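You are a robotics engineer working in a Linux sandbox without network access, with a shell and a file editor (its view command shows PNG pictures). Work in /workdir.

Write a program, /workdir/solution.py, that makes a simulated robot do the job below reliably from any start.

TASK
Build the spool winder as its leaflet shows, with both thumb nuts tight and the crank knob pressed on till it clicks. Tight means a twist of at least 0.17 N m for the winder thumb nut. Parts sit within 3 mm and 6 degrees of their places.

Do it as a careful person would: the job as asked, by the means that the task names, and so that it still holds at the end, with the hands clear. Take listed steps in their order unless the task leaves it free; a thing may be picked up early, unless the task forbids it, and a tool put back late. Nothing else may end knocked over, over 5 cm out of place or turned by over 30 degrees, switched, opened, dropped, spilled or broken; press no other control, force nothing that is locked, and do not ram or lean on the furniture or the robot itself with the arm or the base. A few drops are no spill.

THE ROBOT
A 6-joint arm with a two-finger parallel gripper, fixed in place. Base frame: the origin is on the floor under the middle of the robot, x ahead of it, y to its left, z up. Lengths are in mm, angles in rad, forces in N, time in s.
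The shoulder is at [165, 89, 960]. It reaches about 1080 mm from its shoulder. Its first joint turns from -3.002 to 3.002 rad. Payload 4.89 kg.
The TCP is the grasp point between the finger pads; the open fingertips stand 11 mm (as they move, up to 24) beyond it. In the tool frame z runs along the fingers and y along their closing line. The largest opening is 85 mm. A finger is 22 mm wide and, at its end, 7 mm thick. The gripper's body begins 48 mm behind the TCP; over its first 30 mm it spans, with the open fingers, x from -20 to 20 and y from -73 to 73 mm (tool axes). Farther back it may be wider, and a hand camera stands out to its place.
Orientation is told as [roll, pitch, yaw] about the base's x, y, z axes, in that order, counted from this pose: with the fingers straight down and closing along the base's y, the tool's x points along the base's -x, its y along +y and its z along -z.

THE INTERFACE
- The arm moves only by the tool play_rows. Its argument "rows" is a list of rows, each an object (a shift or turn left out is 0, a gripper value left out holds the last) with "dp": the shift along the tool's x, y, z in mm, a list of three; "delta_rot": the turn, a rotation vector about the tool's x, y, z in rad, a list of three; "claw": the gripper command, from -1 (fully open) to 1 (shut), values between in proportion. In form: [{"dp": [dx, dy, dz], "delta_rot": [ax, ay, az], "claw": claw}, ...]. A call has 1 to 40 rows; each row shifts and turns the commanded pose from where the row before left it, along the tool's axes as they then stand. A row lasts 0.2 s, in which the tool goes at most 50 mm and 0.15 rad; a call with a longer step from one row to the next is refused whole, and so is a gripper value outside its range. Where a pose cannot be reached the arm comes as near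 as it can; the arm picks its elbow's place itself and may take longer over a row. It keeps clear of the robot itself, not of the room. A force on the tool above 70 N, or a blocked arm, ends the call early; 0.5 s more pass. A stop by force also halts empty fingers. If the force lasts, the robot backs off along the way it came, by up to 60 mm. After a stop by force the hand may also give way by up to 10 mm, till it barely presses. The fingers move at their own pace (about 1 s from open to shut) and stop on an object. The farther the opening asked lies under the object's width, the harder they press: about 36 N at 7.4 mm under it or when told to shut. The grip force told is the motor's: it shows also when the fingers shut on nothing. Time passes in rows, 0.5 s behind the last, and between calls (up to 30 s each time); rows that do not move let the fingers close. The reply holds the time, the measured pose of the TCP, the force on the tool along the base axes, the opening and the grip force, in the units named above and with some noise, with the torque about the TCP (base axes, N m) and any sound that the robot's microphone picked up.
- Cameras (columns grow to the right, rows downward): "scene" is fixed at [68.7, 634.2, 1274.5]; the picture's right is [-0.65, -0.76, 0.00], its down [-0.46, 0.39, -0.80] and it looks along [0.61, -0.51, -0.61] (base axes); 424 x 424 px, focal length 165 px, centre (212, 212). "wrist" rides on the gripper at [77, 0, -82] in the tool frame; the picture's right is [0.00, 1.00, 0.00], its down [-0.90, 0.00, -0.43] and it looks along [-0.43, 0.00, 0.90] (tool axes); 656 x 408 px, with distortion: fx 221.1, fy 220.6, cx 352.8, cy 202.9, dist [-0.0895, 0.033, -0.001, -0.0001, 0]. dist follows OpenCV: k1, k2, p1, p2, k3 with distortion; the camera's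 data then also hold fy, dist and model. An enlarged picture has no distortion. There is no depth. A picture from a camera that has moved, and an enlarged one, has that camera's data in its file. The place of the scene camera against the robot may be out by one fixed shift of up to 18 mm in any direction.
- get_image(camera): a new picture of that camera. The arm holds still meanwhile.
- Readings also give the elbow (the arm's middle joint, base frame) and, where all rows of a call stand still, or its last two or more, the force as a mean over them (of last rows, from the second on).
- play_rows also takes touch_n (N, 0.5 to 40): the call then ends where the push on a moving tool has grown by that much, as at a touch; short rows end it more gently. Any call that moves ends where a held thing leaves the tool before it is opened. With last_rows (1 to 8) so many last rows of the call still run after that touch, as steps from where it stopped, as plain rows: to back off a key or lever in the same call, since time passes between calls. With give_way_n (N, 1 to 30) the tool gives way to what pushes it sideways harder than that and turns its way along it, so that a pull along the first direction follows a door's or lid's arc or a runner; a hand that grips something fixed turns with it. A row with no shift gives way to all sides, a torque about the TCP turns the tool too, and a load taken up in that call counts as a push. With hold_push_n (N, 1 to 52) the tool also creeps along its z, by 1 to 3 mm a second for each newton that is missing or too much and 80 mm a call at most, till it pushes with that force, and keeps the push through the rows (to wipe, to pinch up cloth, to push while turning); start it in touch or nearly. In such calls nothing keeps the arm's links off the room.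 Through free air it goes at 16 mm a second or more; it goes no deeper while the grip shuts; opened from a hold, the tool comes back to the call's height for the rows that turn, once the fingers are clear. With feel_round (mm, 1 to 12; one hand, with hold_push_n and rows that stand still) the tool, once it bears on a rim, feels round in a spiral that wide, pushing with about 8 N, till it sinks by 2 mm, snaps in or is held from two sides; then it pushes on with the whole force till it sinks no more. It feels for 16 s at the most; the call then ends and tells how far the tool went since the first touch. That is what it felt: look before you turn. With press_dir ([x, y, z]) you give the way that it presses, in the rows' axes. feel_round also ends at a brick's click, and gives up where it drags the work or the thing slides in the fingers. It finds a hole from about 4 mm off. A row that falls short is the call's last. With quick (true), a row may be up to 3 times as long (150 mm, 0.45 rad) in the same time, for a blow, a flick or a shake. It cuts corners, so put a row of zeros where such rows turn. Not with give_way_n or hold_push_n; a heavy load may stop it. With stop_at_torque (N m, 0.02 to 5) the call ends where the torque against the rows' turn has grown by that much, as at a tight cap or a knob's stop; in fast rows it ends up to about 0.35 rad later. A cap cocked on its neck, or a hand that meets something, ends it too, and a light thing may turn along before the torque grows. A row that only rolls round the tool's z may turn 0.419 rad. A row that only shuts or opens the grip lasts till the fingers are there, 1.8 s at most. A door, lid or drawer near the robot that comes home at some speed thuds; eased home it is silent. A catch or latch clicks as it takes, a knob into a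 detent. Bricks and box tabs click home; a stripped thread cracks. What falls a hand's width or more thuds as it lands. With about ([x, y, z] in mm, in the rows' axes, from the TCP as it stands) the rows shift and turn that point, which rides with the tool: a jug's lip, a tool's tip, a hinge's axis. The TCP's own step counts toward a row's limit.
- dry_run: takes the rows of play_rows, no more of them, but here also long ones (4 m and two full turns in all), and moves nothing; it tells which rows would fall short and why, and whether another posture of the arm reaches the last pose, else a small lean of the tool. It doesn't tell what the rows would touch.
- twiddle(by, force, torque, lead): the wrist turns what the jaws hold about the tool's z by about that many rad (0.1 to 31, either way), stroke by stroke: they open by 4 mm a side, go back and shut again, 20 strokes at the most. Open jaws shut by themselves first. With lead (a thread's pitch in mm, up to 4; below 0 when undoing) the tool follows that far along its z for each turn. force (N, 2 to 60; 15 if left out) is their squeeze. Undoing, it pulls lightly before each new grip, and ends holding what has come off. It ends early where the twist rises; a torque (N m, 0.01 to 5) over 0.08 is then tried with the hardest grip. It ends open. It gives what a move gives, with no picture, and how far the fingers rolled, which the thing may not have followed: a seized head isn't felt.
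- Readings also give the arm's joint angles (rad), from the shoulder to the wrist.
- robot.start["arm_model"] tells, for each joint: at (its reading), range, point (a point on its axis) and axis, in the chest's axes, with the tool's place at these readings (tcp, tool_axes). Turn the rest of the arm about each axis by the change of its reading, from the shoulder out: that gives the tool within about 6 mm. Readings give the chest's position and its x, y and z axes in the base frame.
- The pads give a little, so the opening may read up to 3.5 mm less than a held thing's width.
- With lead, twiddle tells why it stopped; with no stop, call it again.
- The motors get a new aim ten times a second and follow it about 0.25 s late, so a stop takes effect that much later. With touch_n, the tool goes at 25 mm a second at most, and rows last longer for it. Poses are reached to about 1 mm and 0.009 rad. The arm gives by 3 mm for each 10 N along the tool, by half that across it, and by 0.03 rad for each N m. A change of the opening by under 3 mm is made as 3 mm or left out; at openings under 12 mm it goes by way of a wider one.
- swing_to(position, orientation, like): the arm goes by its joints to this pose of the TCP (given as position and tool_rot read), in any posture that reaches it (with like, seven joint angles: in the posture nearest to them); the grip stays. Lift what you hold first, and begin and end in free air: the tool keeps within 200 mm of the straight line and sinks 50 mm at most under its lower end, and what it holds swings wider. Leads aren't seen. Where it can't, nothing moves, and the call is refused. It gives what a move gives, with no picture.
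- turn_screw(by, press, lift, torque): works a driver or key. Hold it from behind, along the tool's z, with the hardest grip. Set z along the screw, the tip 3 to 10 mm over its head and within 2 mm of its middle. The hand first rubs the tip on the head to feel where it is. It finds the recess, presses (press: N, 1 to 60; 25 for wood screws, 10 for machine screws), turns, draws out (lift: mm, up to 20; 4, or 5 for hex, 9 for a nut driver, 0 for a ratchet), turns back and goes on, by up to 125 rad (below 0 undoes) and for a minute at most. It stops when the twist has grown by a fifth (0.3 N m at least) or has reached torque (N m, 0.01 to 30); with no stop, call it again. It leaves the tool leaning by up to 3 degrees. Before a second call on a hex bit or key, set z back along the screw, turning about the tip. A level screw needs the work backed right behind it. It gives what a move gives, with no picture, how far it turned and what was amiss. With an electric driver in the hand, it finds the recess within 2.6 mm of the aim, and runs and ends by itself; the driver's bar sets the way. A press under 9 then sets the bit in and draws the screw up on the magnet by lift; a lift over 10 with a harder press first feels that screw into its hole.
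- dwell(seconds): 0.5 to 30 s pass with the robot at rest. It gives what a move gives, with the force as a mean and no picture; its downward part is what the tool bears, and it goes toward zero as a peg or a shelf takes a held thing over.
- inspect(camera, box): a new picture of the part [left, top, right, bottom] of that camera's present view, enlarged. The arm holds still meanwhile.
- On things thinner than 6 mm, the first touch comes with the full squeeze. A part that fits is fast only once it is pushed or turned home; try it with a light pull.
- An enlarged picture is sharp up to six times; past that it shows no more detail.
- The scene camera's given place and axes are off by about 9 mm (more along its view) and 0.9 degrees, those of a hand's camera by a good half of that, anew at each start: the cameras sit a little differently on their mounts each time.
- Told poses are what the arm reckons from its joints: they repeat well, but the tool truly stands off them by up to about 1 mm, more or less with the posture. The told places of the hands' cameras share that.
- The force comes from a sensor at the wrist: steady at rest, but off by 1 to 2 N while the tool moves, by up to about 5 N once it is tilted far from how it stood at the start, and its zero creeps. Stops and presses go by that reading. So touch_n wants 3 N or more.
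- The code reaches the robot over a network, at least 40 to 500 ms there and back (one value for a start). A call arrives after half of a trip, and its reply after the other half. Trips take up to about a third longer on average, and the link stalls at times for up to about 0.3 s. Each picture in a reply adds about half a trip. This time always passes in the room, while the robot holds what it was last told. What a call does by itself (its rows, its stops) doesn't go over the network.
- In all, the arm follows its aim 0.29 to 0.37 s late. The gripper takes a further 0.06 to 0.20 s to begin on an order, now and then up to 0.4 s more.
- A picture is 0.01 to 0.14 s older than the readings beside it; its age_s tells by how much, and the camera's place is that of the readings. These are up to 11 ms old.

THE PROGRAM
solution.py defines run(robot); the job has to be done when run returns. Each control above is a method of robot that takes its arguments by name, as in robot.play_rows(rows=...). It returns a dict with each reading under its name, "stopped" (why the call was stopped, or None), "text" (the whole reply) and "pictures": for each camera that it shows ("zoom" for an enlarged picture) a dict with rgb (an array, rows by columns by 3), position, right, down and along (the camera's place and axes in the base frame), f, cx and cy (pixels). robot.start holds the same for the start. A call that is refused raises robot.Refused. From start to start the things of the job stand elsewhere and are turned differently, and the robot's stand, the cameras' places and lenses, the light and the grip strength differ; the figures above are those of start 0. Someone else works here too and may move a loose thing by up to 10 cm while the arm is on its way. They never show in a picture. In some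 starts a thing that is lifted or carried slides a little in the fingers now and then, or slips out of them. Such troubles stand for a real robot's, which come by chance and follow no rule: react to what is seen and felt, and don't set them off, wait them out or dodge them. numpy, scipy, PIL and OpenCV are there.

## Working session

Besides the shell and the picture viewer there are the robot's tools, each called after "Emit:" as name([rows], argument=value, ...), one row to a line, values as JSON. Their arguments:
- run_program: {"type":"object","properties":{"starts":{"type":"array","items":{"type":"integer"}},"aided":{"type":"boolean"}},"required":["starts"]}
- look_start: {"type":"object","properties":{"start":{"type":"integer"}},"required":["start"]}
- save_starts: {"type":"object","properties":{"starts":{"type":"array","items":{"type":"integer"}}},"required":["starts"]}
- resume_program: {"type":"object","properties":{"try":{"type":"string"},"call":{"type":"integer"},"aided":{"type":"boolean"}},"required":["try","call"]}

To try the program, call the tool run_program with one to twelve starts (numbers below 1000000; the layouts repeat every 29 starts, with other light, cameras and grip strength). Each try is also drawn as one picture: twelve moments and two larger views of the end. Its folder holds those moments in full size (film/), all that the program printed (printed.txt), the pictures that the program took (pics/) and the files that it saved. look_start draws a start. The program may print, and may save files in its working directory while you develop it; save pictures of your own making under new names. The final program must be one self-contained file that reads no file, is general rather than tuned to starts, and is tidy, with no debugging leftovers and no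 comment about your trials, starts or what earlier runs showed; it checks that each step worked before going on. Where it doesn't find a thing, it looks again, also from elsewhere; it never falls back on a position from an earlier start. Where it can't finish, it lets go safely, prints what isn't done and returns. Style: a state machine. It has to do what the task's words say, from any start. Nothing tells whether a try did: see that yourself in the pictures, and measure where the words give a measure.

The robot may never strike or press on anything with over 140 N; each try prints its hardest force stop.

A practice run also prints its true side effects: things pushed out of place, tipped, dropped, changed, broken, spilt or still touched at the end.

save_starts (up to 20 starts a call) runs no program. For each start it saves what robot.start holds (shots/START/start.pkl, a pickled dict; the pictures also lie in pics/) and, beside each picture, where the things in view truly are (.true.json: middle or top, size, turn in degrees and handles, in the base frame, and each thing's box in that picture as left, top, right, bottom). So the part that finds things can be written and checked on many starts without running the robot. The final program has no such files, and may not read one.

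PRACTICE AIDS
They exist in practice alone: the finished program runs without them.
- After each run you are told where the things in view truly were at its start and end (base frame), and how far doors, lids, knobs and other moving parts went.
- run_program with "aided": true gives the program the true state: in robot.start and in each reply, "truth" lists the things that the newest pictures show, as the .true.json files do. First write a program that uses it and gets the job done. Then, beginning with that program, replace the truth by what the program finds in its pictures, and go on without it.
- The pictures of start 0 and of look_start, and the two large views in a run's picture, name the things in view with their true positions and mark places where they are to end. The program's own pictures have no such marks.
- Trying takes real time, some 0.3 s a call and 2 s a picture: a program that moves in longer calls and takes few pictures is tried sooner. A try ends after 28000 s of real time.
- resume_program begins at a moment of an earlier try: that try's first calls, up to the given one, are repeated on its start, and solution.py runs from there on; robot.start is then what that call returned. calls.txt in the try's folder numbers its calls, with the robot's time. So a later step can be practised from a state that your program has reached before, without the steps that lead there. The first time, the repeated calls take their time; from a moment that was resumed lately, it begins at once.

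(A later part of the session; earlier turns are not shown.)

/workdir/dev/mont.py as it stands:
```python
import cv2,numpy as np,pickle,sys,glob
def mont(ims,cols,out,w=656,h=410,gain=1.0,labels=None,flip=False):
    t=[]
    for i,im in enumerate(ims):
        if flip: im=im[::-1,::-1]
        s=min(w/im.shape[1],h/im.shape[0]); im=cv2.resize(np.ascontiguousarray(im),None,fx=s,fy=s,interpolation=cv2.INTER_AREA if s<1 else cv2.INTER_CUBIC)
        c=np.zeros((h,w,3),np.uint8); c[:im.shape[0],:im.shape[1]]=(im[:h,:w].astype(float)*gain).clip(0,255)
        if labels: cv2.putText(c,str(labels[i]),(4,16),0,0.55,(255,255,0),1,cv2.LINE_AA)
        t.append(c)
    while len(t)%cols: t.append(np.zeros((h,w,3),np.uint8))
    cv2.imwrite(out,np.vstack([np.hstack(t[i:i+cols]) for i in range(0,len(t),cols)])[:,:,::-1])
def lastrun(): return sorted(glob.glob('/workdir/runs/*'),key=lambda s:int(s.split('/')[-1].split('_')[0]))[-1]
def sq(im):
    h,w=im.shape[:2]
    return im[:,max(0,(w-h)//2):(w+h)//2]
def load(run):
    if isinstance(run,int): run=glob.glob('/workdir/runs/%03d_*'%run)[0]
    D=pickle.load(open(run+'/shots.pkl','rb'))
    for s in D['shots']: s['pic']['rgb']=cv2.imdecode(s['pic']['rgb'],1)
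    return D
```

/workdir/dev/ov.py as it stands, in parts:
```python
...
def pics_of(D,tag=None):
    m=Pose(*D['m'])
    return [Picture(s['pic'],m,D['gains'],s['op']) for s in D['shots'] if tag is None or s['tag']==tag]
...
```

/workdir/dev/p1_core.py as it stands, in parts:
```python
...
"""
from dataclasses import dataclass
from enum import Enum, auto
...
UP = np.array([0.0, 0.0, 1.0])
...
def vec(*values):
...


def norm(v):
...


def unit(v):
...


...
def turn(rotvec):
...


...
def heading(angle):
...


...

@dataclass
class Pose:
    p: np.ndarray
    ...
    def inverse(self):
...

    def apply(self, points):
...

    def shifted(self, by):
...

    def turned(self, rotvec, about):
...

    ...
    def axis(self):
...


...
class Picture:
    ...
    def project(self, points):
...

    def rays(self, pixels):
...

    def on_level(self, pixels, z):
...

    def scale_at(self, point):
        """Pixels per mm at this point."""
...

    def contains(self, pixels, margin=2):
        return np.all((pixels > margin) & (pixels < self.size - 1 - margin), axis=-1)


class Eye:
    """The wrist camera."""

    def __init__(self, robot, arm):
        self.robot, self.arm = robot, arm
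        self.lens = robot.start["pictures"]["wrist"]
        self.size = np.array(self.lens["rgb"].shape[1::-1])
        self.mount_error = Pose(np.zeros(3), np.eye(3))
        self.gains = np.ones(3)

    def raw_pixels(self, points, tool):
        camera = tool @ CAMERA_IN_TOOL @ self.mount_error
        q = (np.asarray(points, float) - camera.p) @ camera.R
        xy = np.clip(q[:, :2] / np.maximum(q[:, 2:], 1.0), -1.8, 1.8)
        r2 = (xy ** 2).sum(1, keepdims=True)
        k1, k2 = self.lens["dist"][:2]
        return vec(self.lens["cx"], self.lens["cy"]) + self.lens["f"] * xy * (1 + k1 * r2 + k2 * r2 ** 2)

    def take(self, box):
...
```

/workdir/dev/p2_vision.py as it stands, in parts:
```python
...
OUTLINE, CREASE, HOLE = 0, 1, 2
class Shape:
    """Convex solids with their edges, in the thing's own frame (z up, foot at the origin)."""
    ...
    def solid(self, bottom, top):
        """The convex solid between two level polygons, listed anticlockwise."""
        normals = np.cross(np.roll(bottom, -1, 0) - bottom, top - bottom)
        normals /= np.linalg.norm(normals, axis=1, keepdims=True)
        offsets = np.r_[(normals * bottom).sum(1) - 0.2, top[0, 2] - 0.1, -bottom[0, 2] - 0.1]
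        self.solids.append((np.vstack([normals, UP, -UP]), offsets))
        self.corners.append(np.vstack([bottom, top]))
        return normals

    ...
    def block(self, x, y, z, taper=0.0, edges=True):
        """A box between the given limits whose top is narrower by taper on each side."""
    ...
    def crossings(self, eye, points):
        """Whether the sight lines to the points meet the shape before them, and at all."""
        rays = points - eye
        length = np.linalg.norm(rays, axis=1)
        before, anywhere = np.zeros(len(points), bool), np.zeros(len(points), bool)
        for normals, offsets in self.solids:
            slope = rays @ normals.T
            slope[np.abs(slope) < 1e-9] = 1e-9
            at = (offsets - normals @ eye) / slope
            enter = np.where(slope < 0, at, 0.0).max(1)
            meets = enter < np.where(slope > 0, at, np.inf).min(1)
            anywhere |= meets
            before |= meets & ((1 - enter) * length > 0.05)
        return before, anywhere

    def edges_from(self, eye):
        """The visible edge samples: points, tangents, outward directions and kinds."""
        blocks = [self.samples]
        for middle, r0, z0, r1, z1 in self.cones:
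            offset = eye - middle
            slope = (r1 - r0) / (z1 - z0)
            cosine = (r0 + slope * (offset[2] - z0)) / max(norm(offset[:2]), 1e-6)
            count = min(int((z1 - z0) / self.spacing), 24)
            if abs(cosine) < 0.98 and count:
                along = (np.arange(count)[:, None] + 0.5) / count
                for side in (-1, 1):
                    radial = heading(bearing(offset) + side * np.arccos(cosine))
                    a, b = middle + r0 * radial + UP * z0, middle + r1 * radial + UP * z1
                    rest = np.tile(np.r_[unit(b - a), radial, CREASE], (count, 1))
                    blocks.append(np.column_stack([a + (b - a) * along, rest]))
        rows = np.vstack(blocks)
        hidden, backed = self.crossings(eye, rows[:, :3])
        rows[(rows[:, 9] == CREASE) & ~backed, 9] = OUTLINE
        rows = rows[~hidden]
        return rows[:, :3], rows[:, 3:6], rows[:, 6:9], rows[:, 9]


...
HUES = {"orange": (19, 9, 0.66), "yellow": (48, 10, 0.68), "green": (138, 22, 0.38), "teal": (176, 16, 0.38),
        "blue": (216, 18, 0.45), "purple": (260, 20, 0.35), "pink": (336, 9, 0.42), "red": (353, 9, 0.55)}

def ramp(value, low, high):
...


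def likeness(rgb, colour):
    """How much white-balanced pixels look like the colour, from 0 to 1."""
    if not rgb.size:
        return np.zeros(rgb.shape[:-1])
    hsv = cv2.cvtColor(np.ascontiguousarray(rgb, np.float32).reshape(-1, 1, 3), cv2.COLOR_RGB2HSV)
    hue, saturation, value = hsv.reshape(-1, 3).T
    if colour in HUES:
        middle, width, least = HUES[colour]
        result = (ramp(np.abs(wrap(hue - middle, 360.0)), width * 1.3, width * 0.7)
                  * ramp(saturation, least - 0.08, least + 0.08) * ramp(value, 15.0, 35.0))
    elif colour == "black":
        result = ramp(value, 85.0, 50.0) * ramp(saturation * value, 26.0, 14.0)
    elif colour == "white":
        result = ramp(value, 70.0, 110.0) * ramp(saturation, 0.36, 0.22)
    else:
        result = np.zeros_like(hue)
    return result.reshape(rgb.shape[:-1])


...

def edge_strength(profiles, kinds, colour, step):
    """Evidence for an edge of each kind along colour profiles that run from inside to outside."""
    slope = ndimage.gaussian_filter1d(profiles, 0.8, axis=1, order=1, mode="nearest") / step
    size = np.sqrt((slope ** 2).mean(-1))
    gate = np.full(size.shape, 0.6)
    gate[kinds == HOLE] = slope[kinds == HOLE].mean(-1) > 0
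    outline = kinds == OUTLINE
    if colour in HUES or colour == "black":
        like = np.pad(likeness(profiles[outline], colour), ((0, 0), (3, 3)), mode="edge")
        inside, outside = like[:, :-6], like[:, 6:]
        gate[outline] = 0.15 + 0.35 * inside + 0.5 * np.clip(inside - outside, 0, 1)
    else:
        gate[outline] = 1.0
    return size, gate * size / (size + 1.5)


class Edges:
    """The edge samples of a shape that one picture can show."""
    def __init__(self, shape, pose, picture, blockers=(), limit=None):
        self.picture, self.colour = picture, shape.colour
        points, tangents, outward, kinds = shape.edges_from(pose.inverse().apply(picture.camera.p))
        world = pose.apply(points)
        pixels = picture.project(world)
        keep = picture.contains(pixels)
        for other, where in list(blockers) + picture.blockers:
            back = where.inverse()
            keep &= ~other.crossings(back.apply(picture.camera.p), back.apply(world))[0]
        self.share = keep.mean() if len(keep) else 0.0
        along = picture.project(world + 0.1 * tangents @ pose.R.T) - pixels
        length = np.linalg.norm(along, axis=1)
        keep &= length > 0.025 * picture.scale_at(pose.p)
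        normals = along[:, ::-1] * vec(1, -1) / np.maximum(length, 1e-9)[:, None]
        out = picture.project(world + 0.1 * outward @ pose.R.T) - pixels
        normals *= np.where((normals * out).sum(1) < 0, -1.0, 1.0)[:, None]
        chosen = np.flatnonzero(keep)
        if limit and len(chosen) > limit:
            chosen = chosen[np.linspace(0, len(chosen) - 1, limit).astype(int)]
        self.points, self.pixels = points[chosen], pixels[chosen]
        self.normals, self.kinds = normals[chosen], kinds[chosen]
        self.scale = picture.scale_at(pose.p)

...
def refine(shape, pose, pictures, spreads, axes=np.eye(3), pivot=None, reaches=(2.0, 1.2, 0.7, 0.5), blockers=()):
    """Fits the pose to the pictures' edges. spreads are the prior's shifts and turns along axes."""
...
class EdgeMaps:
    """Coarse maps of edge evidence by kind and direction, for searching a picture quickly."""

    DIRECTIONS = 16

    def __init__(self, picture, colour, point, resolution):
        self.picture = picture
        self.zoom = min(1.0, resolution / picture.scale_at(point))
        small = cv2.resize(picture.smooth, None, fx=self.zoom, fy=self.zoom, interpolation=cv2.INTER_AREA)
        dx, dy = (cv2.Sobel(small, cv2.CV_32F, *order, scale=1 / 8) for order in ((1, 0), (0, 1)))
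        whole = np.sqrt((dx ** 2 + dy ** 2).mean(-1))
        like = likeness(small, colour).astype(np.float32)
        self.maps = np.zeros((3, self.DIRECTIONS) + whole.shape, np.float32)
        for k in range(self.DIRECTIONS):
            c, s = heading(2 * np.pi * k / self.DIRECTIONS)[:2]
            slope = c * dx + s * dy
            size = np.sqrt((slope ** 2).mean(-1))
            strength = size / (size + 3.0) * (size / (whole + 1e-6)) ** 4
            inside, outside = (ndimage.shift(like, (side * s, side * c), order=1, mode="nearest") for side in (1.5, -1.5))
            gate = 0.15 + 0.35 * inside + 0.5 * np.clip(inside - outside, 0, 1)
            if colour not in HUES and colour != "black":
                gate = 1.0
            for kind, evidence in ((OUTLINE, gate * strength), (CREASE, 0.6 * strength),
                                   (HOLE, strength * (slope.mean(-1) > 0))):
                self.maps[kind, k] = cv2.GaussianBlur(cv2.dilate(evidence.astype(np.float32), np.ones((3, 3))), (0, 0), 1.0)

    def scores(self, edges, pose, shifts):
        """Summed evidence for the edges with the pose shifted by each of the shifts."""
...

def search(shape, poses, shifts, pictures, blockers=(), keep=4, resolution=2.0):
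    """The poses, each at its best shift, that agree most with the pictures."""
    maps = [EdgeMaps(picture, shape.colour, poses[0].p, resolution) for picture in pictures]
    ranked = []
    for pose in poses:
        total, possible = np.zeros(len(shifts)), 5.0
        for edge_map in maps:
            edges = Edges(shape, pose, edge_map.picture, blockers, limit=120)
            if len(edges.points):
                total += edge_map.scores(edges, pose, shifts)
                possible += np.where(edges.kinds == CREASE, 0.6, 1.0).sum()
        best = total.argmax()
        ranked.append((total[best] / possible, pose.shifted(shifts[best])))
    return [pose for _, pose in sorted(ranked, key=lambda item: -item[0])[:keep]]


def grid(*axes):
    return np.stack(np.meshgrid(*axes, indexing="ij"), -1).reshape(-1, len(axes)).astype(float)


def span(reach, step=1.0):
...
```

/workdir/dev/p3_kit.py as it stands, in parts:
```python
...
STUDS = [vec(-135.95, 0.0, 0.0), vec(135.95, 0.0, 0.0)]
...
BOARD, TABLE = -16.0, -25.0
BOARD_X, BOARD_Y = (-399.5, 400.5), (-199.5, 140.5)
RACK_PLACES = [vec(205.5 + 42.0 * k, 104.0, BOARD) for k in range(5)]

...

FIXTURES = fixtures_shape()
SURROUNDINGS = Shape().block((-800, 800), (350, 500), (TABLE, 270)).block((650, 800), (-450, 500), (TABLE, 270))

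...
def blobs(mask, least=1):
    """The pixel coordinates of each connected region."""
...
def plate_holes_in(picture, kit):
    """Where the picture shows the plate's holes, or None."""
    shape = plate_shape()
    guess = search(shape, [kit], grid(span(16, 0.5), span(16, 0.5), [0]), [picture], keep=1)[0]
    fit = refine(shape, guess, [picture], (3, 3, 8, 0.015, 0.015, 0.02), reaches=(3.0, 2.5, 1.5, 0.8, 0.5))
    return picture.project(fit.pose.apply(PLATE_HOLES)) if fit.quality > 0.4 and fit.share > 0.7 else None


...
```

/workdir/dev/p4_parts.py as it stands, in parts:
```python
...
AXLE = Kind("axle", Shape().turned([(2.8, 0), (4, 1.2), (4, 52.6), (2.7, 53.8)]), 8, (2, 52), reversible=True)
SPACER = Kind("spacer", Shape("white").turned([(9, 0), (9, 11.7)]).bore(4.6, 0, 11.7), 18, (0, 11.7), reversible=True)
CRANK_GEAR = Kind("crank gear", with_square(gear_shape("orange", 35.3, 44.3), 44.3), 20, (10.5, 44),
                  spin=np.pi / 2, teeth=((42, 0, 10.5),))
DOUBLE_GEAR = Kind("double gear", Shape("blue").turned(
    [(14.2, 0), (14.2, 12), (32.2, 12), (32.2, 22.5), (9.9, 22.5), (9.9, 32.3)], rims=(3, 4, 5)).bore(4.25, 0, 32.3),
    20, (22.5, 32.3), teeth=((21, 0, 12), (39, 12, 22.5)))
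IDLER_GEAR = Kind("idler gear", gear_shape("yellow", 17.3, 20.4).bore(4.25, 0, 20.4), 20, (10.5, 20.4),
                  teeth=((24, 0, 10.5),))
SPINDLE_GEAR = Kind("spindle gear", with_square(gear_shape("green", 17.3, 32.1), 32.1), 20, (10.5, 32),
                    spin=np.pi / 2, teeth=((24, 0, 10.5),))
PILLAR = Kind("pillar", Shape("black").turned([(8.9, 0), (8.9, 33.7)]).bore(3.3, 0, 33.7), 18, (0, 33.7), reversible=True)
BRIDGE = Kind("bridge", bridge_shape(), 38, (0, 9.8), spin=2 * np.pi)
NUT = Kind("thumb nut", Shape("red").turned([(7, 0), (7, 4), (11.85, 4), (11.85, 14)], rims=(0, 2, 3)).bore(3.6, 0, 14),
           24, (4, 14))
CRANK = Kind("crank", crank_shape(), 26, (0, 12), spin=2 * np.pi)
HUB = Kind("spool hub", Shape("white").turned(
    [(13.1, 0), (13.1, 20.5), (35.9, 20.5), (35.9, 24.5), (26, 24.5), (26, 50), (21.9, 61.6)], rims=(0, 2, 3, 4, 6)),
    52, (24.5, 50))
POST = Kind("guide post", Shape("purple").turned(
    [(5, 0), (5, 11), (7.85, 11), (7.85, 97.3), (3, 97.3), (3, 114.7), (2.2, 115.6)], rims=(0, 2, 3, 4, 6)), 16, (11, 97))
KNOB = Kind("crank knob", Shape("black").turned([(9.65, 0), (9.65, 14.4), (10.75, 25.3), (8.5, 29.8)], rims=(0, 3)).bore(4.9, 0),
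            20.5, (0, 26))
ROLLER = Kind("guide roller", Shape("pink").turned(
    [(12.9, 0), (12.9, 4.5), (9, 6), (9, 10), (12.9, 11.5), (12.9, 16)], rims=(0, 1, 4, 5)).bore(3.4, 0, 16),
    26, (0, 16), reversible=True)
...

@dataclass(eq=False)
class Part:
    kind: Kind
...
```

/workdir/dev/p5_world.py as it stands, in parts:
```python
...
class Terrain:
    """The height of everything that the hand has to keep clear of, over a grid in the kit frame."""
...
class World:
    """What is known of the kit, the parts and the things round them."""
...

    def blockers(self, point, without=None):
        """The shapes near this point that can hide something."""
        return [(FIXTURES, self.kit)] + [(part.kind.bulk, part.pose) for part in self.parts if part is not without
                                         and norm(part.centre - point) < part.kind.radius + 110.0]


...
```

```bash
cd /workdir
python3 - <<'E'
s=open('/workdir/dev/p3_kit.py').read()
a=s.index('BOARD_X, BOARD_Y'); b=s.index('FIXTURES =')
s=s[:a]+'''BOARD_X, BOARD_Y = (-398.0, 402.0), (-200.2, 139.8)
RACK_PLACES = [vec(206.2 + 42.0 * k, 104.0, BOARD) for k in range(5)]


def fixtures_shape():
    """The kit's board with its plate, rack, studs, rests and pins."""
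    shape = Shape().block(BOARD_X, BOARD_Y, (TABLE, BOARD)).block((-150, 152), (-46, 72), (BOARD, 0))
    shape.block((190.2, 390.2), (90.5, 117), (BOARD, BOARD + 14))
    for stud in STUDS:
        shape.turned([(2.9, 0), (2.9, 58)], at=stud[:2])
    for x in (-98.5, 100.5):
        shape.block((x - 5, x + 5), (-154, -95), (BOARD, BOARD + 10))
    for place in grid(206.2 + 55.0 * np.arange(4), (-22.3, 37.6)):
        shape.turned([(2, BOARD), (2, BOARD + 6)], at=place)
    return shape.turned([(4.6, BOARD), (4.6, BOARD + 6)], at=(335.3, -116.0))


'''+s[b:]
open('/workdir/dev/p3_kit.py','w').write(s)

s=open('/workdir/dev/p1_core.py').read()
s=s.replace('''    def contains(self, pixels, margin=2):
        return np.all((pixels > margin) & (pixels < self.size - 1 - margin), axis=-1)
''','''    def contains(self, pixels, margin=2):
        return np.all((pixels > margin) & (pixels < self.size - 1 - margin), axis=-1)

    def around(self, point, radius):
        """The part of the picture that shows the ball of this radius."""
        middle, half = self.project(point), 1.15 * radius * self.scale_at(point)
        low = np.clip(middle - half, 0, self.size - 8).astype(int)
        high = np.clip(middle + half, low + 8, self.size).astype(int)
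        part = copy(self)
        part.smooth, part.centre, part.size = self.smooth[low[1]:high[1], low[0]:high[0]], self.centre - low, high - low
        return part

    def covered(self, solids, margin=0.0):
        """The mask of the pixels that these convex solids, given by their corners, cover."""
        mask = np.zeros(self.size[::-1], np.uint8)
        for corners in solids:
            if ((corners - self.camera.p) @ self.camera.axis).min() > 10.0:
                outline = cv2.convexHull(np.rint(self.project(corners)).astype(np.int32))
                cv2.fillConvexPoly(mask, outline, 1)
                cv2.polylines(mask, [outline], True, 1, 1 + int(2 * margin * self.scale_at(corners.mean(0))))
        return mask > 0
''')
s=s.replace("from dataclasses","from copy import copy\nfrom dataclasses")
open('/workdir/dev/p1_core.py','w').write(s)

s=open('/workdir/dev/p2_vision.py').read()
s=s.replace('''        for normals, offsets in self.solids:
            slope = rays @ normals.T
''','''        if not len(points):
            return before, anywhere
        sight = unit(rays.mean(0))
        spread = np.arccos(np.clip((rays @ sight / length).min(), -1.0, 1.0))
        for normals, offsets, middle, radius in self.solids:
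            distance = max(norm(middle - eye), radius)
            if distance > radius and np.arccos(min(sight @ (middle - eye) / distance, 1.0)) > spread + np.arcsin(radius / distance):
                continue
            slope = rays @ normals.T
''')
s=s.replace('''        self.solids.append((np.vstack([normals, UP, -UP]), offsets))
        self.corners.append(np.vstack([bottom, top]))
''','''        corners = np.vstack([bottom, top])
        radius = np.linalg.norm(corners - corners.mean(0), axis=1).max()
        self.solids.append((np.vstack([normals, UP, -UP]), offsets, corners.mean(0), radius))
        self.corners.append(corners)
''')
s=s.replace('''    def edges_from(self, eye):''','''    def reaches(self, points, margin):
        """Whether any of the points lies in the shape or within the margin of it."""
        return any(((points @ normals.T - offsets).max(1) < margin).any() for normals, offsets, _, _ in self.solids)

    def edges_from(self, eye):''')
s=s.replace('''        for other, where in list(blockers) + picture.blockers:
            back = where.inverse()
            keep &= ~other.crossings(back.apply(picture.camera.p), back.apply(world))[0]
''','''        for other, where in list(blockers) + picture.blockers:
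            back = where.inverse()
            keep &= ~other.crossings(back.apply(picture.camera.p), back.apply(world), 0.05 if other.sharp else 2.0)[0]
''') if 0 else s
a=s.index('def search('); b=s.index('def grid(')
s=s[:a]+'''def edge_maps(pictures, colour, point, radius):
    return [EdgeMaps(picture.around(point, radius), colour, point) for picture in pictures]


def search(shape, poses, shifts, maps, blockers=()):
    """Each pose at its best shift with its score, the one that agrees most with the maps first."""
    ranked = []
    for pose in poses:
        total, possible = np.zeros(len(shifts)), 20.0
        for edge_map in maps:
            edges = Edges(shape, pose, edge_map.picture, blockers, limit=110)
            if len(edges.points):
                total += edge_map.scores(edges, pose, shifts)
                possible += np.where(edges.kinds == CREASE, 0.6, 1.0).sum()
        best = total.argmax()
        ranked.append((total[best] / possible, pose.shifted(shifts[best])))
    return sorted(ranked, key=lambda item: -item[0])


'''+s[b:]
s=s.replace('''    DIRECTIONS = 16

    def __init__(self, picture, colour, point, resolution):
        self.picture = picture
        self.zoom = min(1.0, resolution / picture.scale_at(point))
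''','''    DIRECTIONS, RESOLUTION = 16, 2.0

    def __init__(self, picture, colour, point):
        self.picture = picture
        self.zoom = min(1.0, self.RESOLUTION / picture.scale_at(point))
''')
s=s.replace('''            inside, outside = (ndimage.shift(like, (side * s, side * c), order=1, mode="nearest") for side in (1.5, -1.5))
            gate = 0.15 + 0.35 * inside + 0.5 * np.clip(inside - outside, 0, 1)
            if colour not in HUES and colour != "black":
                gate = 1.0
''','''            inside, outside = (cv2.warpAffine(like, np.array([[1, 0, side * c], [0, 1, side * s]]), like.shape[::-1],
                                              borderMode=cv2.BORDER_REPLICATE) for side in (1.5, -1.5))
            gate = outline_gate(inside, outside, colour)
''')
s=s.replace('''    if colour in HUES or colour == "black":
        like = np.pad(likeness(profiles[outline], colour), ((0, 0), (3, 3)), mode="edge")
        inside, outside = like[:, :-6], like[:, 6:]
        gate[outline] = 0.15 + 0.35 * inside + 0.5 * np.clip(inside - outside, 0, 1)
    else:
        gate[outline] = 1.0
''','''    like = np.pad(likeness(profiles[outline], colour), ((0, 0), (3, 3)), mode="edge")
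    gate[outline] = outline_gate(like[:, :-6], like[:, 6:], colour)
''')
s=s.replace('''def edge_strength(''','''def outline_gate(inside, outside, colour):
    """How well the colours on the two sides of an edge suit the outline of a thing of this colour."""
    if colour is None:
        return 1.0
    if colour == "white":
        return 0.15 + 0.85 * inside
    return 0.15 + 0.35 * inside + 0.5 * np.clip(inside - outside, 0, 1)


def edge_strength(''')
s=s.replace('ramp(value, 70.0, 110.0) * ramp(saturation, 0.36, 0.22)','ramp(value, 55.0, 90.0) * ramp(saturation, 0.38, 0.24)')
open('/workdir/dev/p2_vision.py','w').write(s)
s=open('/workdir/dev/p3_kit.py').read()
s=s.replace('''    guess = search(shape, [kit], grid(span(16, 0.5), span(16, 0.5), [0]), [picture], keep=1)[0]
''','''    _, guess = search(shape, [kit], grid(span(16, 0.5), span(16, 0.5), [0]), [EdgeMaps(picture, None, kit.p)])[0]
''')
open('/workdir/dev/p3_kit.py','w').write(s)
E
cat > dev/p6_find.py <<'E'


# ----------------------------------------------------------------------------- finding the parts

STOCK = {AXLE: 4, SPACER: 2, CRANK_GEAR: 1, DOUBLE_GEAR: 1, IDLER_GEAR: 1, SPINDLE_GEAR: 1, PILLAR: 2, BRIDGE: 1,
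         NUT: 2, CRANK: 1, HUB: 1, POST: 1, KNOB: 1, ROLLER: 1}
SEARCHED_X, SEARCHED_Y = (-510.0, 500.0), (-228.0, 310.0)


def rest_on(kind, R, place):
    """The part turned by R, its centre over the place and its lowest point at the place's height."""
    pose = Pose(place - R @ kind.centre, R)
    return pose.shifted(UP * (place[2] - pose.apply(kind.points)[:, 2].min()))


def attitudes(kind, tilts, count):
    """Rotations with the part's axis at these tilts, each in that many directions."""
    spins = np.arange(24) * np.pi / 12 if kind.spin > np.pi else [0.0]
    for tilt in tilts:
        if kind.reversible and tilt > np.pi / 2:
            continue
        ways = 1 if np.sin(tilt) < 0.01 else count
        for way in range(ways // 2 if kind.reversible and tilt == np.pi / 2 else ways):
            for spin in spins:
                yield turn(heading(2 * np.pi * way / ways) * tilt) @ turn(UP * spin)


def polish(kind, pose, pictures, blockers, tilt=0.15):
    spreads = (3.0, 3.0, 3.0 if len(pictures) > 1 else 0.5, tilt, tilt, 0.15)
    return refine(kind.shape, pose, pictures, spreads, pivot=kind.centre, blockers=blockers)


class Survey:
    """Finds the loose parts roughly in a set of pictures that cover the table."""

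    def __init__(self, world, pictures):
        self.world, self.pictures, self.kit = world, pictures, world.kit

    def best_view(self, point):
        def border(picture):
            pixel = picture.project(point)
            return min(np.minimum(pixel, picture.size - pixel).min() / picture.scale_at(point), 70.0)

        return max(self.pictures, key=lambda picture: border(picture) + 40.0 * unit(picture.camera.p - point)[2])

    def regions(self, picture, colour):
        """The masks' regions of this colour that no known thing explains."""
        scale = picture.f / (picture.camera.p[2] - self.kit.p[2])
        known = [part.pose.apply(corners) for part in self.world.parts for corners in part.kind.bulk.corners]
        if colour == "black":
            value = picture.smooth.max(2)
            ground = cv2.morphologyEx(value, cv2.MORPH_CLOSE, np.ones((int(45 * scale),) * 2, np.uint8))
            mask = (value < 0.55 * ground) & (value - picture.smooth.min(2) < 0.45 * value)
            known.append(self.kit.apply(RACK.vertices))
        else:
            mask = likeness(picture.smooth, colour) > 0.5
        mask = (mask & ~picture.covered(known, 1.0)).astype(np.uint8)
        for operation, size in ((cv2.MORPH_CLOSE, 3.0), (cv2.MORPH_OPEN, 7.0)):
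            disc = cv2.getStructuringElement(cv2.MORPH_ELLIPSE, (int(size * scale) | 1,) * 2)
            mask = cv2.morphologyEx(mask, operation, disc)
        return blobs(mask, 60 * scale ** 2)

    def searched(self, points):
        local = self.kit.inverse().apply(points)
        return ((local[..., 0] > SEARCHED_X[0]) & (local[..., 0] < SEARCHED_X[1])
                & (local[..., 1] > SEARCHED_Y[0]) & (local[..., 1] < SEARCHED_Y[1]))

    def fit_near(self, kind, point):
        """The best resting pose of the part with its centre about here."""
        picture, reach = self.best_view(point), 8.0 + 0.2 * kind.radius
        tilts = (0.0,) if kind.radius > 30.0 and kind is not POST else (0.0, 0.55, np.pi / 2)
        poses = [rest_on(kind, R, self.world.ground(point)) for R in attitudes(kind, tilts, 12)]
        maps = edge_maps([picture], kind.shape.colour, point, kind.radius + reach)
        ranked = search(kind.shape, poses, grid(span(reach, 0.6), span(reach, 0.6), [0]), maps)
        return max((polish(kind, pose, [picture], ()) for _, pose in ranked[:3]), key=lambda fit: fit.quality)

    def by_colour(self, kinds):
        """Fits of these kinds of one colour to the regions of that colour."""
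        found, seen = [], []
        for picture in self.pictures:
            for pixels in self.regions(picture, kinds[0].shape.colour):
                flat = picture.on_level(pixels, self.kit.p[2] - 8.0)
                middle, extent = flat.mean(0), np.ptp(flat, axis=0).max()
                if (self.searched(middle) and picture.contains(pixels).all()
                        and all(norm(middle - other) > 9.0 for other in seen)):
                    seen.append(middle)
                    found += [(kind, self.fit_near(kind, middle)) for kind in kinds
                              if 0.6 * kind.radius < extent < 2.6 * kind.radius + 8.0]
        return found

    def by_outline(self, kinds):
        """Fits of white parts, which only their edges tell from the table."""
        cells = self.kit.apply(grid(np.arange(*SEARCHED_X, 60.0) + 30.0, np.arange(*SEARCHED_Y, 60.0) + 30.0, [BOARD]))
        views = [self.best_view(cell) for cell in cells]
        hints = {kind: [] for kind in kinds}
        for picture in self.pictures:
            maps = [EdgeMaps(picture, "white", self.kit.p)]
            for cell in (cell for cell, view in zip(cells, views) if view is picture):
                shifts = grid(span(31, 0.7), span(31, 0.7), [0]) @ self.kit.R.T
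                for part in self.world.parts:
                    if part.kind.radius < 60.0:
                        shifts = shifts[np.linalg.norm((cell + shifts - part.centre)[:, :2], axis=1) > 0.5 * part.kind.radius + 6.0]
                for kind in kinds if len(shifts) else ():
                    turns = [*attitudes(kind, (0.0,), 1)]
                    if kind is SPACER:
                        turns += [*attitudes(kind, (0.6,), 4), *attitudes(kind, (np.pi / 2,), 12)]
                    poses = [rest_on(kind, self.kit.R @ R, self.world.ground(cell)) for R in turns]
                    hints[kind].append(search(kind.shape, poses, shifts, maps)[0])
        return [(kind, self.fit_near(kind, pose.apply(kind.centre)))
                for kind in kinds for _, pose in sorted(hints[kind], key=lambda hint: -hint[0])[:4 * STOCK[kind]]]

    def adopt(self, found, least, doubted):
        """Takes the best fits as parts, as many of each kind as the kit holds."""
        for kind, fit in sorted(found, key=lambda item: -item[1].quality):
            part = Part(kind, fit.pose)
            if (fit.quality > least and sum(other.kind is kind for other in self.world.parts) < STOCK[kind]
                    and not any(other.overlaps(part) for other in self.world.parts)
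                    and not any(other.kind is kind and norm(other.centre - part.centre) < 8.0 for other in doubted)):
                self.world.parts.append(part)

    def cloths(self):
        """The height of the cloths, as heaps over the large orange and teal patches."""
        cover = np.zeros(Terrain.SIZE, np.uint8)
        known = [part.pose.apply(corners) for part in self.world.parts for corners in part.kind.bulk.corners]
        for picture in self.pictures:
            hue = np.maximum(likeness(picture.smooth, "rust"), likeness(picture.smooth, "teal")) > 0.5
            rows, columns = np.nonzero(hue & ~picture.covered(known, 4.0))
            local = self.kit.inverse().apply(picture.on_level(np.column_stack([columns, rows]), self.kit.p[2] - 10.0))
            local = local[(np.abs(local[:, 0] - np.mean(BOARD_X)) > np.ptp(BOARD_X) / 2 + 10.0) | (local[:, 1] > BOARD_Y[1] + 10.0)]
            cells = np.clip(np.rint(local[:, :2] - Terrain.CORNER).astype(int), 0, np.array(Terrain.SIZE[::-1]) - 1)
            cover[cells[:, 1], cells[:, 0]] = 1
        cover = cv2.morphologyEx(cover, cv2.MORPH_CLOSE, np.ones((5, 5), np.uint8))
        cover = cv2.morphologyEx(cover, cv2.MORPH_OPEN, np.ones((11, 11), np.uint8))
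        return TABLE + np.minimum(2.0 * cv2.distanceTransform(cover, cv2.DIST_L2, 3), 75.0)

    def run(self, doubted=()):
        for kinds in ([CRANK_GEAR, CRANK], [DOUBLE_GEAR], [IDLER_GEAR], [SPINDLE_GEAR], [NUT], [ROLLER], [PILLAR, KNOB]):
            self.adopt(self.by_colour(kinds), 0.15, doubted)
        self.adopt(self.by_outline([HUB, SPACER]), 0.2, doubted)
        self.world.cloths = self.cloths()
E
python3 - <<'E'
s=open('/workdir/dev/p4_parts.py').read()
s=s.replace("@dataclass\nclass Kind","@dataclass(eq=False)\nclass Kind")
s+='''
    def overlaps(self, other):
        return any(a.kind.bulk.reaches(a.pose.inverse().apply([b.centre]), 4.0) for a, b in ((self, other), (other, self)))
'''
open('/workdir/dev/p4_parts.py','w').write(s)
s=open('/workdir/dev/p3_kit.py').read()
s=s.replace("    shape.block((190.2, 390.2), (90.5, 117), (BOARD, BOARD + 14))\n","    shape.block(*RACK_LIMITS)\n")
s=s.replace("RACK_PLACES =","RACK_LIMITS = (190.2, 390.2), (90.5, 117.0), (BOARD, BOARD + 14.0)\nRACK_PLACES =")
s=s.replace("FIXTURES = fixtures_shape()","FIXTURES = fixtures_shape()\nRACK = Shape().block(*RACK_LIMITS)")
s=s.replace("BOARD_X, BOARD_Y = (-398.0, 402.0), (-200.2, 139.8)\n","BOARD_X, BOARD_Y = (-398.0, 402.0), (-200.2, 139.8)\nPLATE_X, PLATE_Y = (-150.0, 152.0), (-46.0, 72.0)\n").replace(".block((-150, 152), (-46, 72), (BOARD, 0))",".block(PLATE_X, PLATE_Y, (BOARD, 0))")
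open('/workdir/dev/p3_kit.py','w').write(s)
s=open('/workdir/dev/p5_world.py').read()
s=s.replace('''    def blockers(self''','''    def ground(self, point):
        """The place on the plate, the board or the table under the point."""
        x, y, _ = self.kit.inverse().apply(point)
        for (left, right), (front, back), level in ((PLATE_X, PLATE_Y, 0.0), (BOARD_X, BOARD_Y, BOARD)):
            if left < x < right and front < y < back:
                return self.kit.apply([x, y, level])
        return self.kit.apply([x, y, TABLE])

    def blockers(self''')
open('/workdir/dev/p5_world.py','w').write(s)
s=open('/workdir/dev/p2_vision.py').read()
s=s.replace('"red": (353, 9, 0.55)}','"red": (353, 9, 0.55),\n        "rust": (23, 12, 0.55)}')
open('/workdir/dev/p2_vision.py','w').write(s)
E
cat > dev/t_survey.py <<'E'
exec(open('/workdir/dev/ov.py').read())
NAMES={'gear spacer':SPACER,'bridge pillar':PILLAR,'crank gear':CRANK_GEAR,'double gear':DOUBLE_GEAR,'idler gear':IDLER_GEAR,'spindle gear':SPINDLE_GEAR,'winder crank':CRANK,'spool hub':HUB,'winder thumb nut':NUT,'crank knob':KNOB,'guide roller':ROLLER}
for run in sys.argv[1:]:
    D=load(run); kit=Pose(*D['kit']); P=pics_of(D,'tile'); t0=time.time()
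    w=World(None,kit); w.parts=[Part(AXLE,Pose(kit.apply(p),kit.R)) for p in RACK_PLACES[:4]]+[Part(POST,Pose(kit.apply(RACK_PLACES[4]+UP*3),kit.R)),Part(BRIDGE,Pose(kit.apply([0,-125,-6]),kit.R))]
    S=Survey(w,P); allf=[]; ad=S.adopt
    def adopt(f,*a): allf.extend(f); ad(f,*a)
    S.adopt=adopt; S.run()
    out=[]; good=[]
    TT=[t for t in D['truth'] if t['name'] in NAMES]
    for t in TT:
        k=NAMES[t['name']]; c=np.array(t['centre'],float)
        m=[p for p in w.parts if p.kind is k and norm(p.centre-c)<14]
        if not m: out.append('MISS %s %s tilt %s'%(k.name,kit.inverse().apply(c).round(),t['tilt'])); continue
        q=[f.quality for kk,f in allf if f.pose is m[0].pose][0]
        tl=np.degrees(np.arccos(m[0].pose.axis[2])); e=norm(m[0].centre-c); tt=t['tilt']
        if k.reversible: tl=min(tl,180-tl); tt=min(tt,180-tt)
        good.append('%s%.2f'%(k.name[:2]+k.name.split()[-1][:1],q))
        if e>4 or abs(tl-tt)>15: out.append('off %s e%.0f tilt %.0f/%s'%(k.name,e,tl,tt))
    fp=[(k.name,round(f.quality,2),kit.inverse().apply(f.pose.p).round()[:2].tolist()) for k,f in allf if not any(norm(f.pose.apply(k.centre)-t['centre'])<14 for t in TT)]
    print(run[5:],len(TT),'%.0fs'%(time.time()-t0),' '.join(sorted(good)),'\n    ',out,'FP',sorted(fp,key=lambda x:-x[1])[:2],flush=True)
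E
export OMP_NUM_THREADS=1; python3 dev/t_survey.py runs/012_* > tmp/o1 2>&1 & python3 dev/t_survey.py runs/013_* > tmp/o2 2>&1; wait; cat tmp/o1 tmp/o2
```

```text
012_start0 13 12s crc0.60 crg0.36 crk0.53 gur0.81 idg0.59 pip0.49 pip0.67 spg0.40 sph0.81 sps0.75 sps0.76 thn0.63 
     ['MISS double gear [-371.  -60.    0.] tilt 0', 'off thumb nut e3 tilt 21/0'] FP [('thumb nut', np.float64(0.74), [363.0, 17.0]), ('spacer', np.float64(0.49), [92.0, -44.0])]
012_start1 13 11s crc0.62 crg0.36 dog0.61 gur0.83 idg0.57 pip0.67 spg0.42 sph0.73 sps0.65 sps0.67 thn0.73 
     ['MISS pillar [ 197. -198.   -0.] tilt 0', 'MISS crank knob [318.   4.  -7.] tilt 88'] FP [('thumb nut', np.float64(0.71), [192.0, -8.0]), ('spacer', np.float64(0.51), [106.0, -45.0])]
012_start14 14 11s crc0.55 crg0.36 crk0.55 dog0.51 gur0.64 idg0.57 pip0.47 pip0.59 spg0.51 sph0.77 sps0.61 sps0.63 thn0.63 thn0.72 
     ['off crank gear e6 tilt 2/7', 'off double gear e9 tilt 3/0'] FP [('spacer', np.float64(0.52), [99.0, -45.0]), ('spacer', np.float64(0.49), [106.0, -45.0])]
012_start18 10 12s crc0.57 crg0.27 idg0.53 pip0.48 pip0.54 spg0.42 sph0.75 sps0.64 
     ['MISS spacer [157. 158. -16.] tilt 90', 'off crank gear e8 tilt 0/10', 'MISS double gear [-333.  -58.   -0.] tilt 0'] FP [('guide roller', np.float64(0.78), [280.0, 39.0]), ('thumb nut', np.float64(0.72), [186.0, -6.0])]
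012_start5 12 11s crc0.57 crg0.41 dog0.62 gur0.57 idg0.59 pip0.39 pip0.68 spg0.39 sph0.79 sps0.56 sps0.73 thn0.64 
     ['off spacer e4 tilt 35/0', 'off pillar e8 tilt 5/90'] FP [('thumb nut', np.float64(0.64), [309.0, 10.0]), ('spacer', np.float64(0.49), [91.0, -44.0])]
012_start7 10 12s crc0.64 crg0.40 idg0.59 pip0.43 pip0.57 spg0.49 sph0.71 sps0.62 sps0.69 
     ['off spacer e4 tilt 16/0', 'off spacer e4 tilt 28/0', 'MISS double gear [-387.  -51.   -0.] tilt 0'] FP [('thumb nut', np.float64(0.69), [400.0, -182.0]), ('guide roller', np.float64(0.6), [296.0, 22.0])]
013_start11 11 12s crc0.60 crg0.46 dog0.62 gur0.70 idg0.61 pip0.57 pip0.63 spg0.44 sph0.76 sps0.66 
     ['MISS spacer [332. 130. -10.] tilt 0', 'off guide roller e6 tilt 17/0'] FP [('thumb nut', np.float64(0.7), [148.0, 156.0]), ('thumb nut', np.float64(0.62), [393.0, 141.0])]
013_start13 12 11s crc0.58 crg0.36 dog0.60 gur0.60 idg0.59 pip0.50 spg0.37 sph0.74 sps0.67 sps0.68 thn0.38 
     ['off spacer e5 tilt 16/0', 'off spacer e5 tilt 17/0', 'off pillar e7 tilt 23/0', 'MISS pillar [200. 191.  -9.] tilt 0'] FP [('thumb nut', np.float64(0.72), [67.0, -192.0]), ('spacer', np.float64(0.57), [84.0, -43.0])]
013_start15 11 12s crc0.59 crg0.44 dog0.63 gur0.84 idg0.60 pip0.53 pip0.64 spg0.45 sph0.82 sps0.69 sps0.76 
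     [] FP [('thumb nut', np.float64(0.7), [196.0, -73.0]), ('thumb nut', np.float64(0.69), [322.0, -45.0])]
013_start2 12 11s crc0.65 crg0.43 gur0.81 idg0.57 pip0.62 pip0.68 spg0.42 sph0.70 sps0.67 sps0.73 thn0.63 
     ['MISS double gear [-393.  -47.   -0.] tilt 0', 'off spacer e4 tilt 17/0'] FP [('thumb nut', np.float64(0.68), [335.0, -188.0]), ('crank knob', np.float64(0.53), [160.0, -188.0])]
013_start3 13 12s crc0.58 crg0.42 gur0.70 idg0.61 pip0.36 pip0.61 spg0.38 sph0.76 sps0.73 sps0.76 thn0.45 thn0.59 
     ['MISS double gear [-412.  -52.   -4.] tilt 19', 'off guide roller e6 tilt 20/0', 'off thumb nut e2 tilt 1/20', 'off pillar e12 tilt 31/90'] FP [('spacer', np.float64(0.54), [98.0, -44.0]), ('spacer', np.float64(0.54), [98.0, -44.0])]
013_start4 13 12s crc0.58 crg0.36 dog0.62 gur0.53 idg0.59 pip0.47 pip0.50 spg0.47 sph0.70 sps0.66 sps0.72 thn0.67 thn0.70 
     ['off spacer e5 tilt 20/0', 'off thumb nut e4 tilt 11/0'] FP [('crank knob', np.float64(0.74), [257.0, 172.0]), ('spacer', np.float64(0.5), [101.0, -33.0])]
013_start6 14 12s crc0.58 crg0.32 crk0.53 gur0.83 idg0.61 pip0.52 pip0.58 spg0.54 sph0.71 sps0.64 sps0.75 thn0.62 thn0.68 
     ['off crank gear e4 tilt 3/7', 'MISS double gear [-306.  -52.   -0.] tilt 0', 'off pillar e7 tilt 28/0'] FP [('spacer', np.float64(0.52), [100.0, -45.0]), ('spacer', np.float64(0.47), [201.0, 232.0])]
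013_start9 14 12s crg0.41 crk0.62 dog0.63 gur0.81 idg0.49 pip0.59 pip0.62 spg0.41 sph0.71 sps0.71 sps0.72 thn0.60 thn0.62 
     ['off spacer e4 tilt 13/0', 'off pillar e6 tilt 26/0', 'MISS crank [ 50. 120.  -2.] tilt 0'] FP [('spacer', np.float64(0.5), [-9.0, 145.0]), ('spacer', np.float64(0.46), [39.0, -46.0])]
```

```bash
cd /workdir && cat > tmp/v1.py <<'E'
exec(open('/workdir/dev/ov.py').read())
ims=[];lab=[]
for run,P0,col in (('012_start1',(197,-198),'black'),('012_start1',(318,4),'black'),('013_start13',(200,191),'black'),('013_start9',(50,120),'orange'),('012_start18',(157,158),None),('013_start11',(332,130),None)):
    D=load('runs/'+run); kit=Pose(*D['kit']); P=pics_of(D,'tile'); c=kit.apply([*P0,-8])
    w=World(None,kit); S=Survey(w,P)
    for p in [p for p in P if p.contains(p.project(c))][:3]:
        q=p.around(c,45); im=q.smooth.clip(0,255).astype(np.uint8).copy()
        if col:
            for b in S.regions(p,col):
                b=(b-(p.centre-q.centre)).astype(int); b=b[q.contains(b)][::7]; im[b[:,1],b[:,0]]=(0,255,0)
        ims.append(im); lab.append(run[4:])
mont(ims,6,'tmp/a.png',260,260,flip=True,labels=lab)
E
python3 tmp/v1.py
```

```text
(no output)
```

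View /workdir/tmp/a.png

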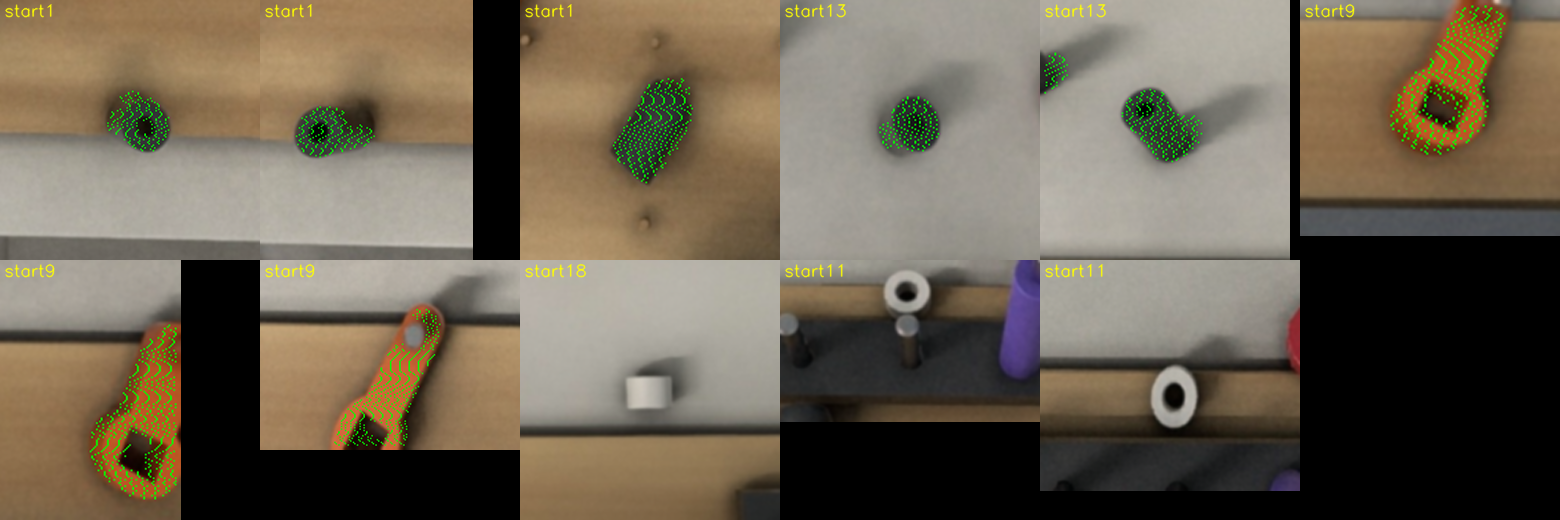

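```bash
cd /workdir && python3 - <<'E'
s=open('/workdir/dev/p6_find.py').read()
a=s.index('    def best_view'); b=s.index('    def regions')
s=s[:a]+'''    def views_of(self, point):
        """The pictures that show this point, the best first."""
        def border(picture):
            pixel = picture.project(point)
            return np.minimum(pixel, picture.size - pixel).min() / picture.scale_at(point)

        ranked = sorted(self.pictures, key=lambda p: -min(border(p), 50.0) - 40.0 * unit(p.camera.p - point)[2])
        return ranked[:1] + [picture for picture in ranked[1:3] if border(picture) > 12.0]

'''+s[b:]
a=s.index('    def fit_near'); b=s.index('    def cloths')
s=s[:a]+'''    def resting_poses(self, kind, point, reach):
        """The ways that the part may stand, lie or lean on the board's edge about here."""
        grounds = [self.world.ground(point + reach * heading(a))[2] for a in np.arange(8) * np.pi / 4]
        turns = [*attitudes(kind, (0.0,), 1)]
        if kind.radius < 25.0:
            turns += attitudes(kind, (np.pi / 2,), 12)
        if kind.spin < np.pi and np.ptp(grounds) > 1.0:
            turns += attitudes(kind, (min(0.6, 7.0 / kind.radius),), 4)
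        return [rest_on(kind, self.kit.R @ R, vec(*point[:2], level)) for R in turns for level in {*np.round(grounds)}]

    def fit_near(self, kind, point):
        """The best resting pose of the part with its centre about here."""
        pictures, reach = self.views_of(point), 7.0 + 0.3 * kind.radius
        blockers = self.world.blockers(point)[1:]
        maps = edge_maps(pictures, kind.shape.colour, point, kind.radius + reach)
        ranked = search(kind.shape, self.resting_poses(kind, point, kind.radius), grid(span(reach, 0.6), span(reach, 0.6), [0]), maps)
        fits = [refine(kind.shape, pose, pictures, (2, 2, 0.3, 0.03, 0.03, 0.15), pivot=kind.centre, blockers=blockers)
                for _, pose in ranked[:4]]
        return max(fits, key=lambda fit: fit.quality)

    def by_colour(self, kinds):
        """Fits of these kinds of one colour to the regions of that colour."""
        regions, found, seen = [], [], []
        for picture in self.pictures:
            for pixels in self.regions(picture, kinds[0].shape.colour):
                regions.append((picture.contains(pixels).all(), picture.on_level(pixels, self.kit.p[2] - 8.0)))
        for _, flat in sorted(regions, key=lambda region: (not region[0], -len(region[1]))):
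            middle, extent = flat.mean(0), np.ptp(flat, axis=0).max()
            if self.searched(middle) and all(norm(middle - other) > 0.4 * size for other, size in seen):
                seen.append((middle, extent))
                found += [(kind, self.fit_near(kind, middle)) for kind in kinds
                          if 0.6 * kind.radius < extent < 2.6 * kind.radius + 8.0]
        return found

    def by_outline(self, kinds):
        """Fits of white parts, which only their edges tell from the table."""
        cells = self.kit.apply(grid(np.arange(*SEARCHED_X, 50.0) + 25.0, np.arange(*SEARCHED_Y, 50.0) + 25.0, [BOARD]))
        views = [self.views_of(cell)[0] for cell in cells]
        hints = {kind: [] for kind in kinds}
        for picture in self.pictures:
            maps = [EdgeMaps(picture, "white", self.kit.p)]
            for cell in (cell for cell, view in zip(cells, views) if view is picture):
                shifts = grid(span(26, 0.7), span(26, 0.7), [0]) @ self.kit.R.T
                shifts = shifts[self.vacant(cell + shifts)]
                for kind in kinds if len(shifts) else ():
                    hints[kind].append(search(kind.shape, self.resting_poses(kind, cell, 36.0), shifts, maps)[0])
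        return [(kind, self.fit_near(kind, pose.apply(kind.centre)))
                for kind in kinds for _, pose in sorted(hints[kind], key=lambda hint: -hint[0])[:6 * STOCK[kind]]]

    def vacant(self, points):
        """Which of the points lie neither on a known part nor on the plate's lettering."""
        x, y, _ = self.kit.inverse().apply(points).T
        free = ~((x > 10.0) & (x < 130.0) & (y > -52.0) & (y < -22.0))
        for part in self.world.parts:
            local = part.pose.apply(part.kind.points) @ self.kit.R - self.kit.p @ self.kit.R
            free &= ~((x > local[:, 0].min() - 2) & (x < local[:, 0].max() + 2) & (y > local[:, 1].min() - 2) & (y < local[:, 1].max() + 2))
        return free

    def adopt(self, found, least, doubted):
        """Takes the best fits as parts, as many of each look as the kit holds."""
        for kind, fit in sorted(found, key=lambda item: -item[1].quality):
            part, alike = Part(kind, fit.pose), lookalikes(kind)
            if (fit.quality > least and sum(other.kind in alike for other in self.world.parts) < sum(map(STOCK.get, alike))
                    and not any(other.overlaps(part) for other in self.world.parts)
                    and not any(other.kind in alike and norm(other.centre - part.centre) < 8.0 for other in doubted)):
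                self.world.parts.append(part)

'''+s[b:]
s=s.replace('''def rest_on(''','''def lookalikes(kind):
    return (PILLAR, KNOB) if kind in (PILLAR, KNOB) else (kind,)


def rest_on(''')
s=s.replace('''        self.adopt(self.by_outline([HUB, SPACER]), 0.2, doubted)
''','''        self.adopt(self.by_outline([HUB, SPACER]), 0.2, doubted)
''')
open('/workdir/dev/p6_find.py','w').write(s)
s=open('/workdir/dev/t_survey.py').read()
s=s.replace("p.kind is k and norm(p.centre-c)<14]","p.kind in lookalikes(k) and norm(p.centre-c)<14]").replace("good.append('%s%.2f'%(k.name[:2]+k.name.split()[-1][:1],q))","good+=['%.2f'%q]*(k is SPACER)\n        if m[0].kind is not k: out.append('mixed')")
s=s.replace("fp=[(k.name,round(f.quality,2),","fp=[(round(float(f.quality),2),").replace("for k,f in allf if not any(","for k,f in allf if k in (SPACER,HUB) and not any(").replace("key=lambda x:-x[1])[:2]","key=lambda x:-x[0])[:3]").replace(",'\\n    ',out",",'n',len(w.parts),out")
open('/workdir/dev/t_survey.py','w').write(s)
E
export OMP_NUM_THREADS=1; python3 dev/t_survey.py runs/012_* runs/013_start9 > tmp/o1 2>&1 & python3 dev/t_survey.py runs/013_start[1-6]* > tmp/o2 2>&1; wait; cat tmp/o1 tmp/o2
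```

```text
012_start0 13 17s 0.62 0.75 n 20 [] FP [(0.51, [-326.0, -201.0]), (0.5, [-91.0, -200.0]), (0.5, [-138.0, -200.0])]
012_start1 13 18s  n 20 ['MISS spacer [ 21. 168. -20.] tilt 0', 'off pillar e8 tilt 1/0', 'MISS spacer [288. 243. -20.] tilt 0'] FP [(0.53, [-64.0, -197.0]), (0.48, [324.0, -88.0]), (0.48, [-120.0, -198.0])]
012_start14 14 18s 0.56 n 20 ['MISS spacer [ 225. -219.  -19.] tilt 180'] FP [(0.52, [-93.0, -200.0]), (0.49, [-387.0, -199.0]), (0.45, [311.0, -15.0])]
012_start18 10 20s 0.64 0.73 n 20 [] FP [(0.47, [-209.0, -200.0]), (0.47, [-209.0, -200.0]), (0.46, [-385.0, -200.0])]
012_start5 12 17s 0.59 0.66 n 20 [] FP [(0.55, [79.0, 153.0]), (0.46, [311.0, -140.0]), (0.46, [309.0, -137.0])]
012_start7 10 19s 0.65 n 20 ['MISS spacer [261. 152. -19.] tilt 0'] FP [(0.49, [-387.0, -202.0]), (0.45, [-114.0, -200.0]), (0.37, [429.0, 170.0])]
013_start9 14 20s 0.47 n 20 ['MISS spacer [ 191. -176.  -10.] tilt 0', 'off crank knob e6 tilt 1/88'] FP [(0.45, [292.0, -114.0]), (0.42, [81.0, 156.0]), (0.42, [82.0, 156.0])]
013_start11 11 18s  n 20 ['MISS spacer [332. 130. -10.] tilt 0', 'MISS spacer [ 32. 161. -19.] tilt 0'] FP [(0.53, [-101.0, -199.0]), (0.53, [-121.0, -199.0]), (0.48, [-60.0, -199.0])]
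013_start13 12 18s 0.54 0.62 n 20 ['mixed', 'off pillar e5 tilt 1/0'] FP [(0.46, [-123.0, -199.0]), (0.43, [316.0, -36.0]), (0.43, [316.0, -10.0])]
013_start15 11 19s 0.64 0.75 n 20 [] FP [(0.52, [-69.0, -199.0]), (0.52, [98.0, 155.0]), (0.52, [-69.0, -199.0])]
013_start2 12 17s 0.60 n 20 ['MISS spacer [222.   1. -10.] tilt 0'] FP [(0.53, [366.0, 326.0]), (0.39, [70.0, 326.0]), (0.36, [301.0, -77.0])]
013_start3 13 19s 0.63 0.64 n 20 ['off thumb nut e7 tilt 1/20', 'off thumb nut e3 tilt 31/51'] FP [(0.51, [-3.0, -200.0]), (0.49, [-49.0, -199.0]), (0.46, [-342.0, -200.0])]
013_start4 13 20s 0.62 0.67 n 20 ['off spacer e8 tilt 2/0'] FP [(0.47, [-315.0, -199.0]), (0.47, [-315.0, -199.0]), (0.44, [434.0, 332.0])]
013_start6 14 17s 0.63 0.69 n 20 ['off spacer e9 tilt 2/0'] FP [(0.41, [498.0, 215.0]), (0.4, [144.0, 234.0]), (0.39, [414.0, 201.0])]
```

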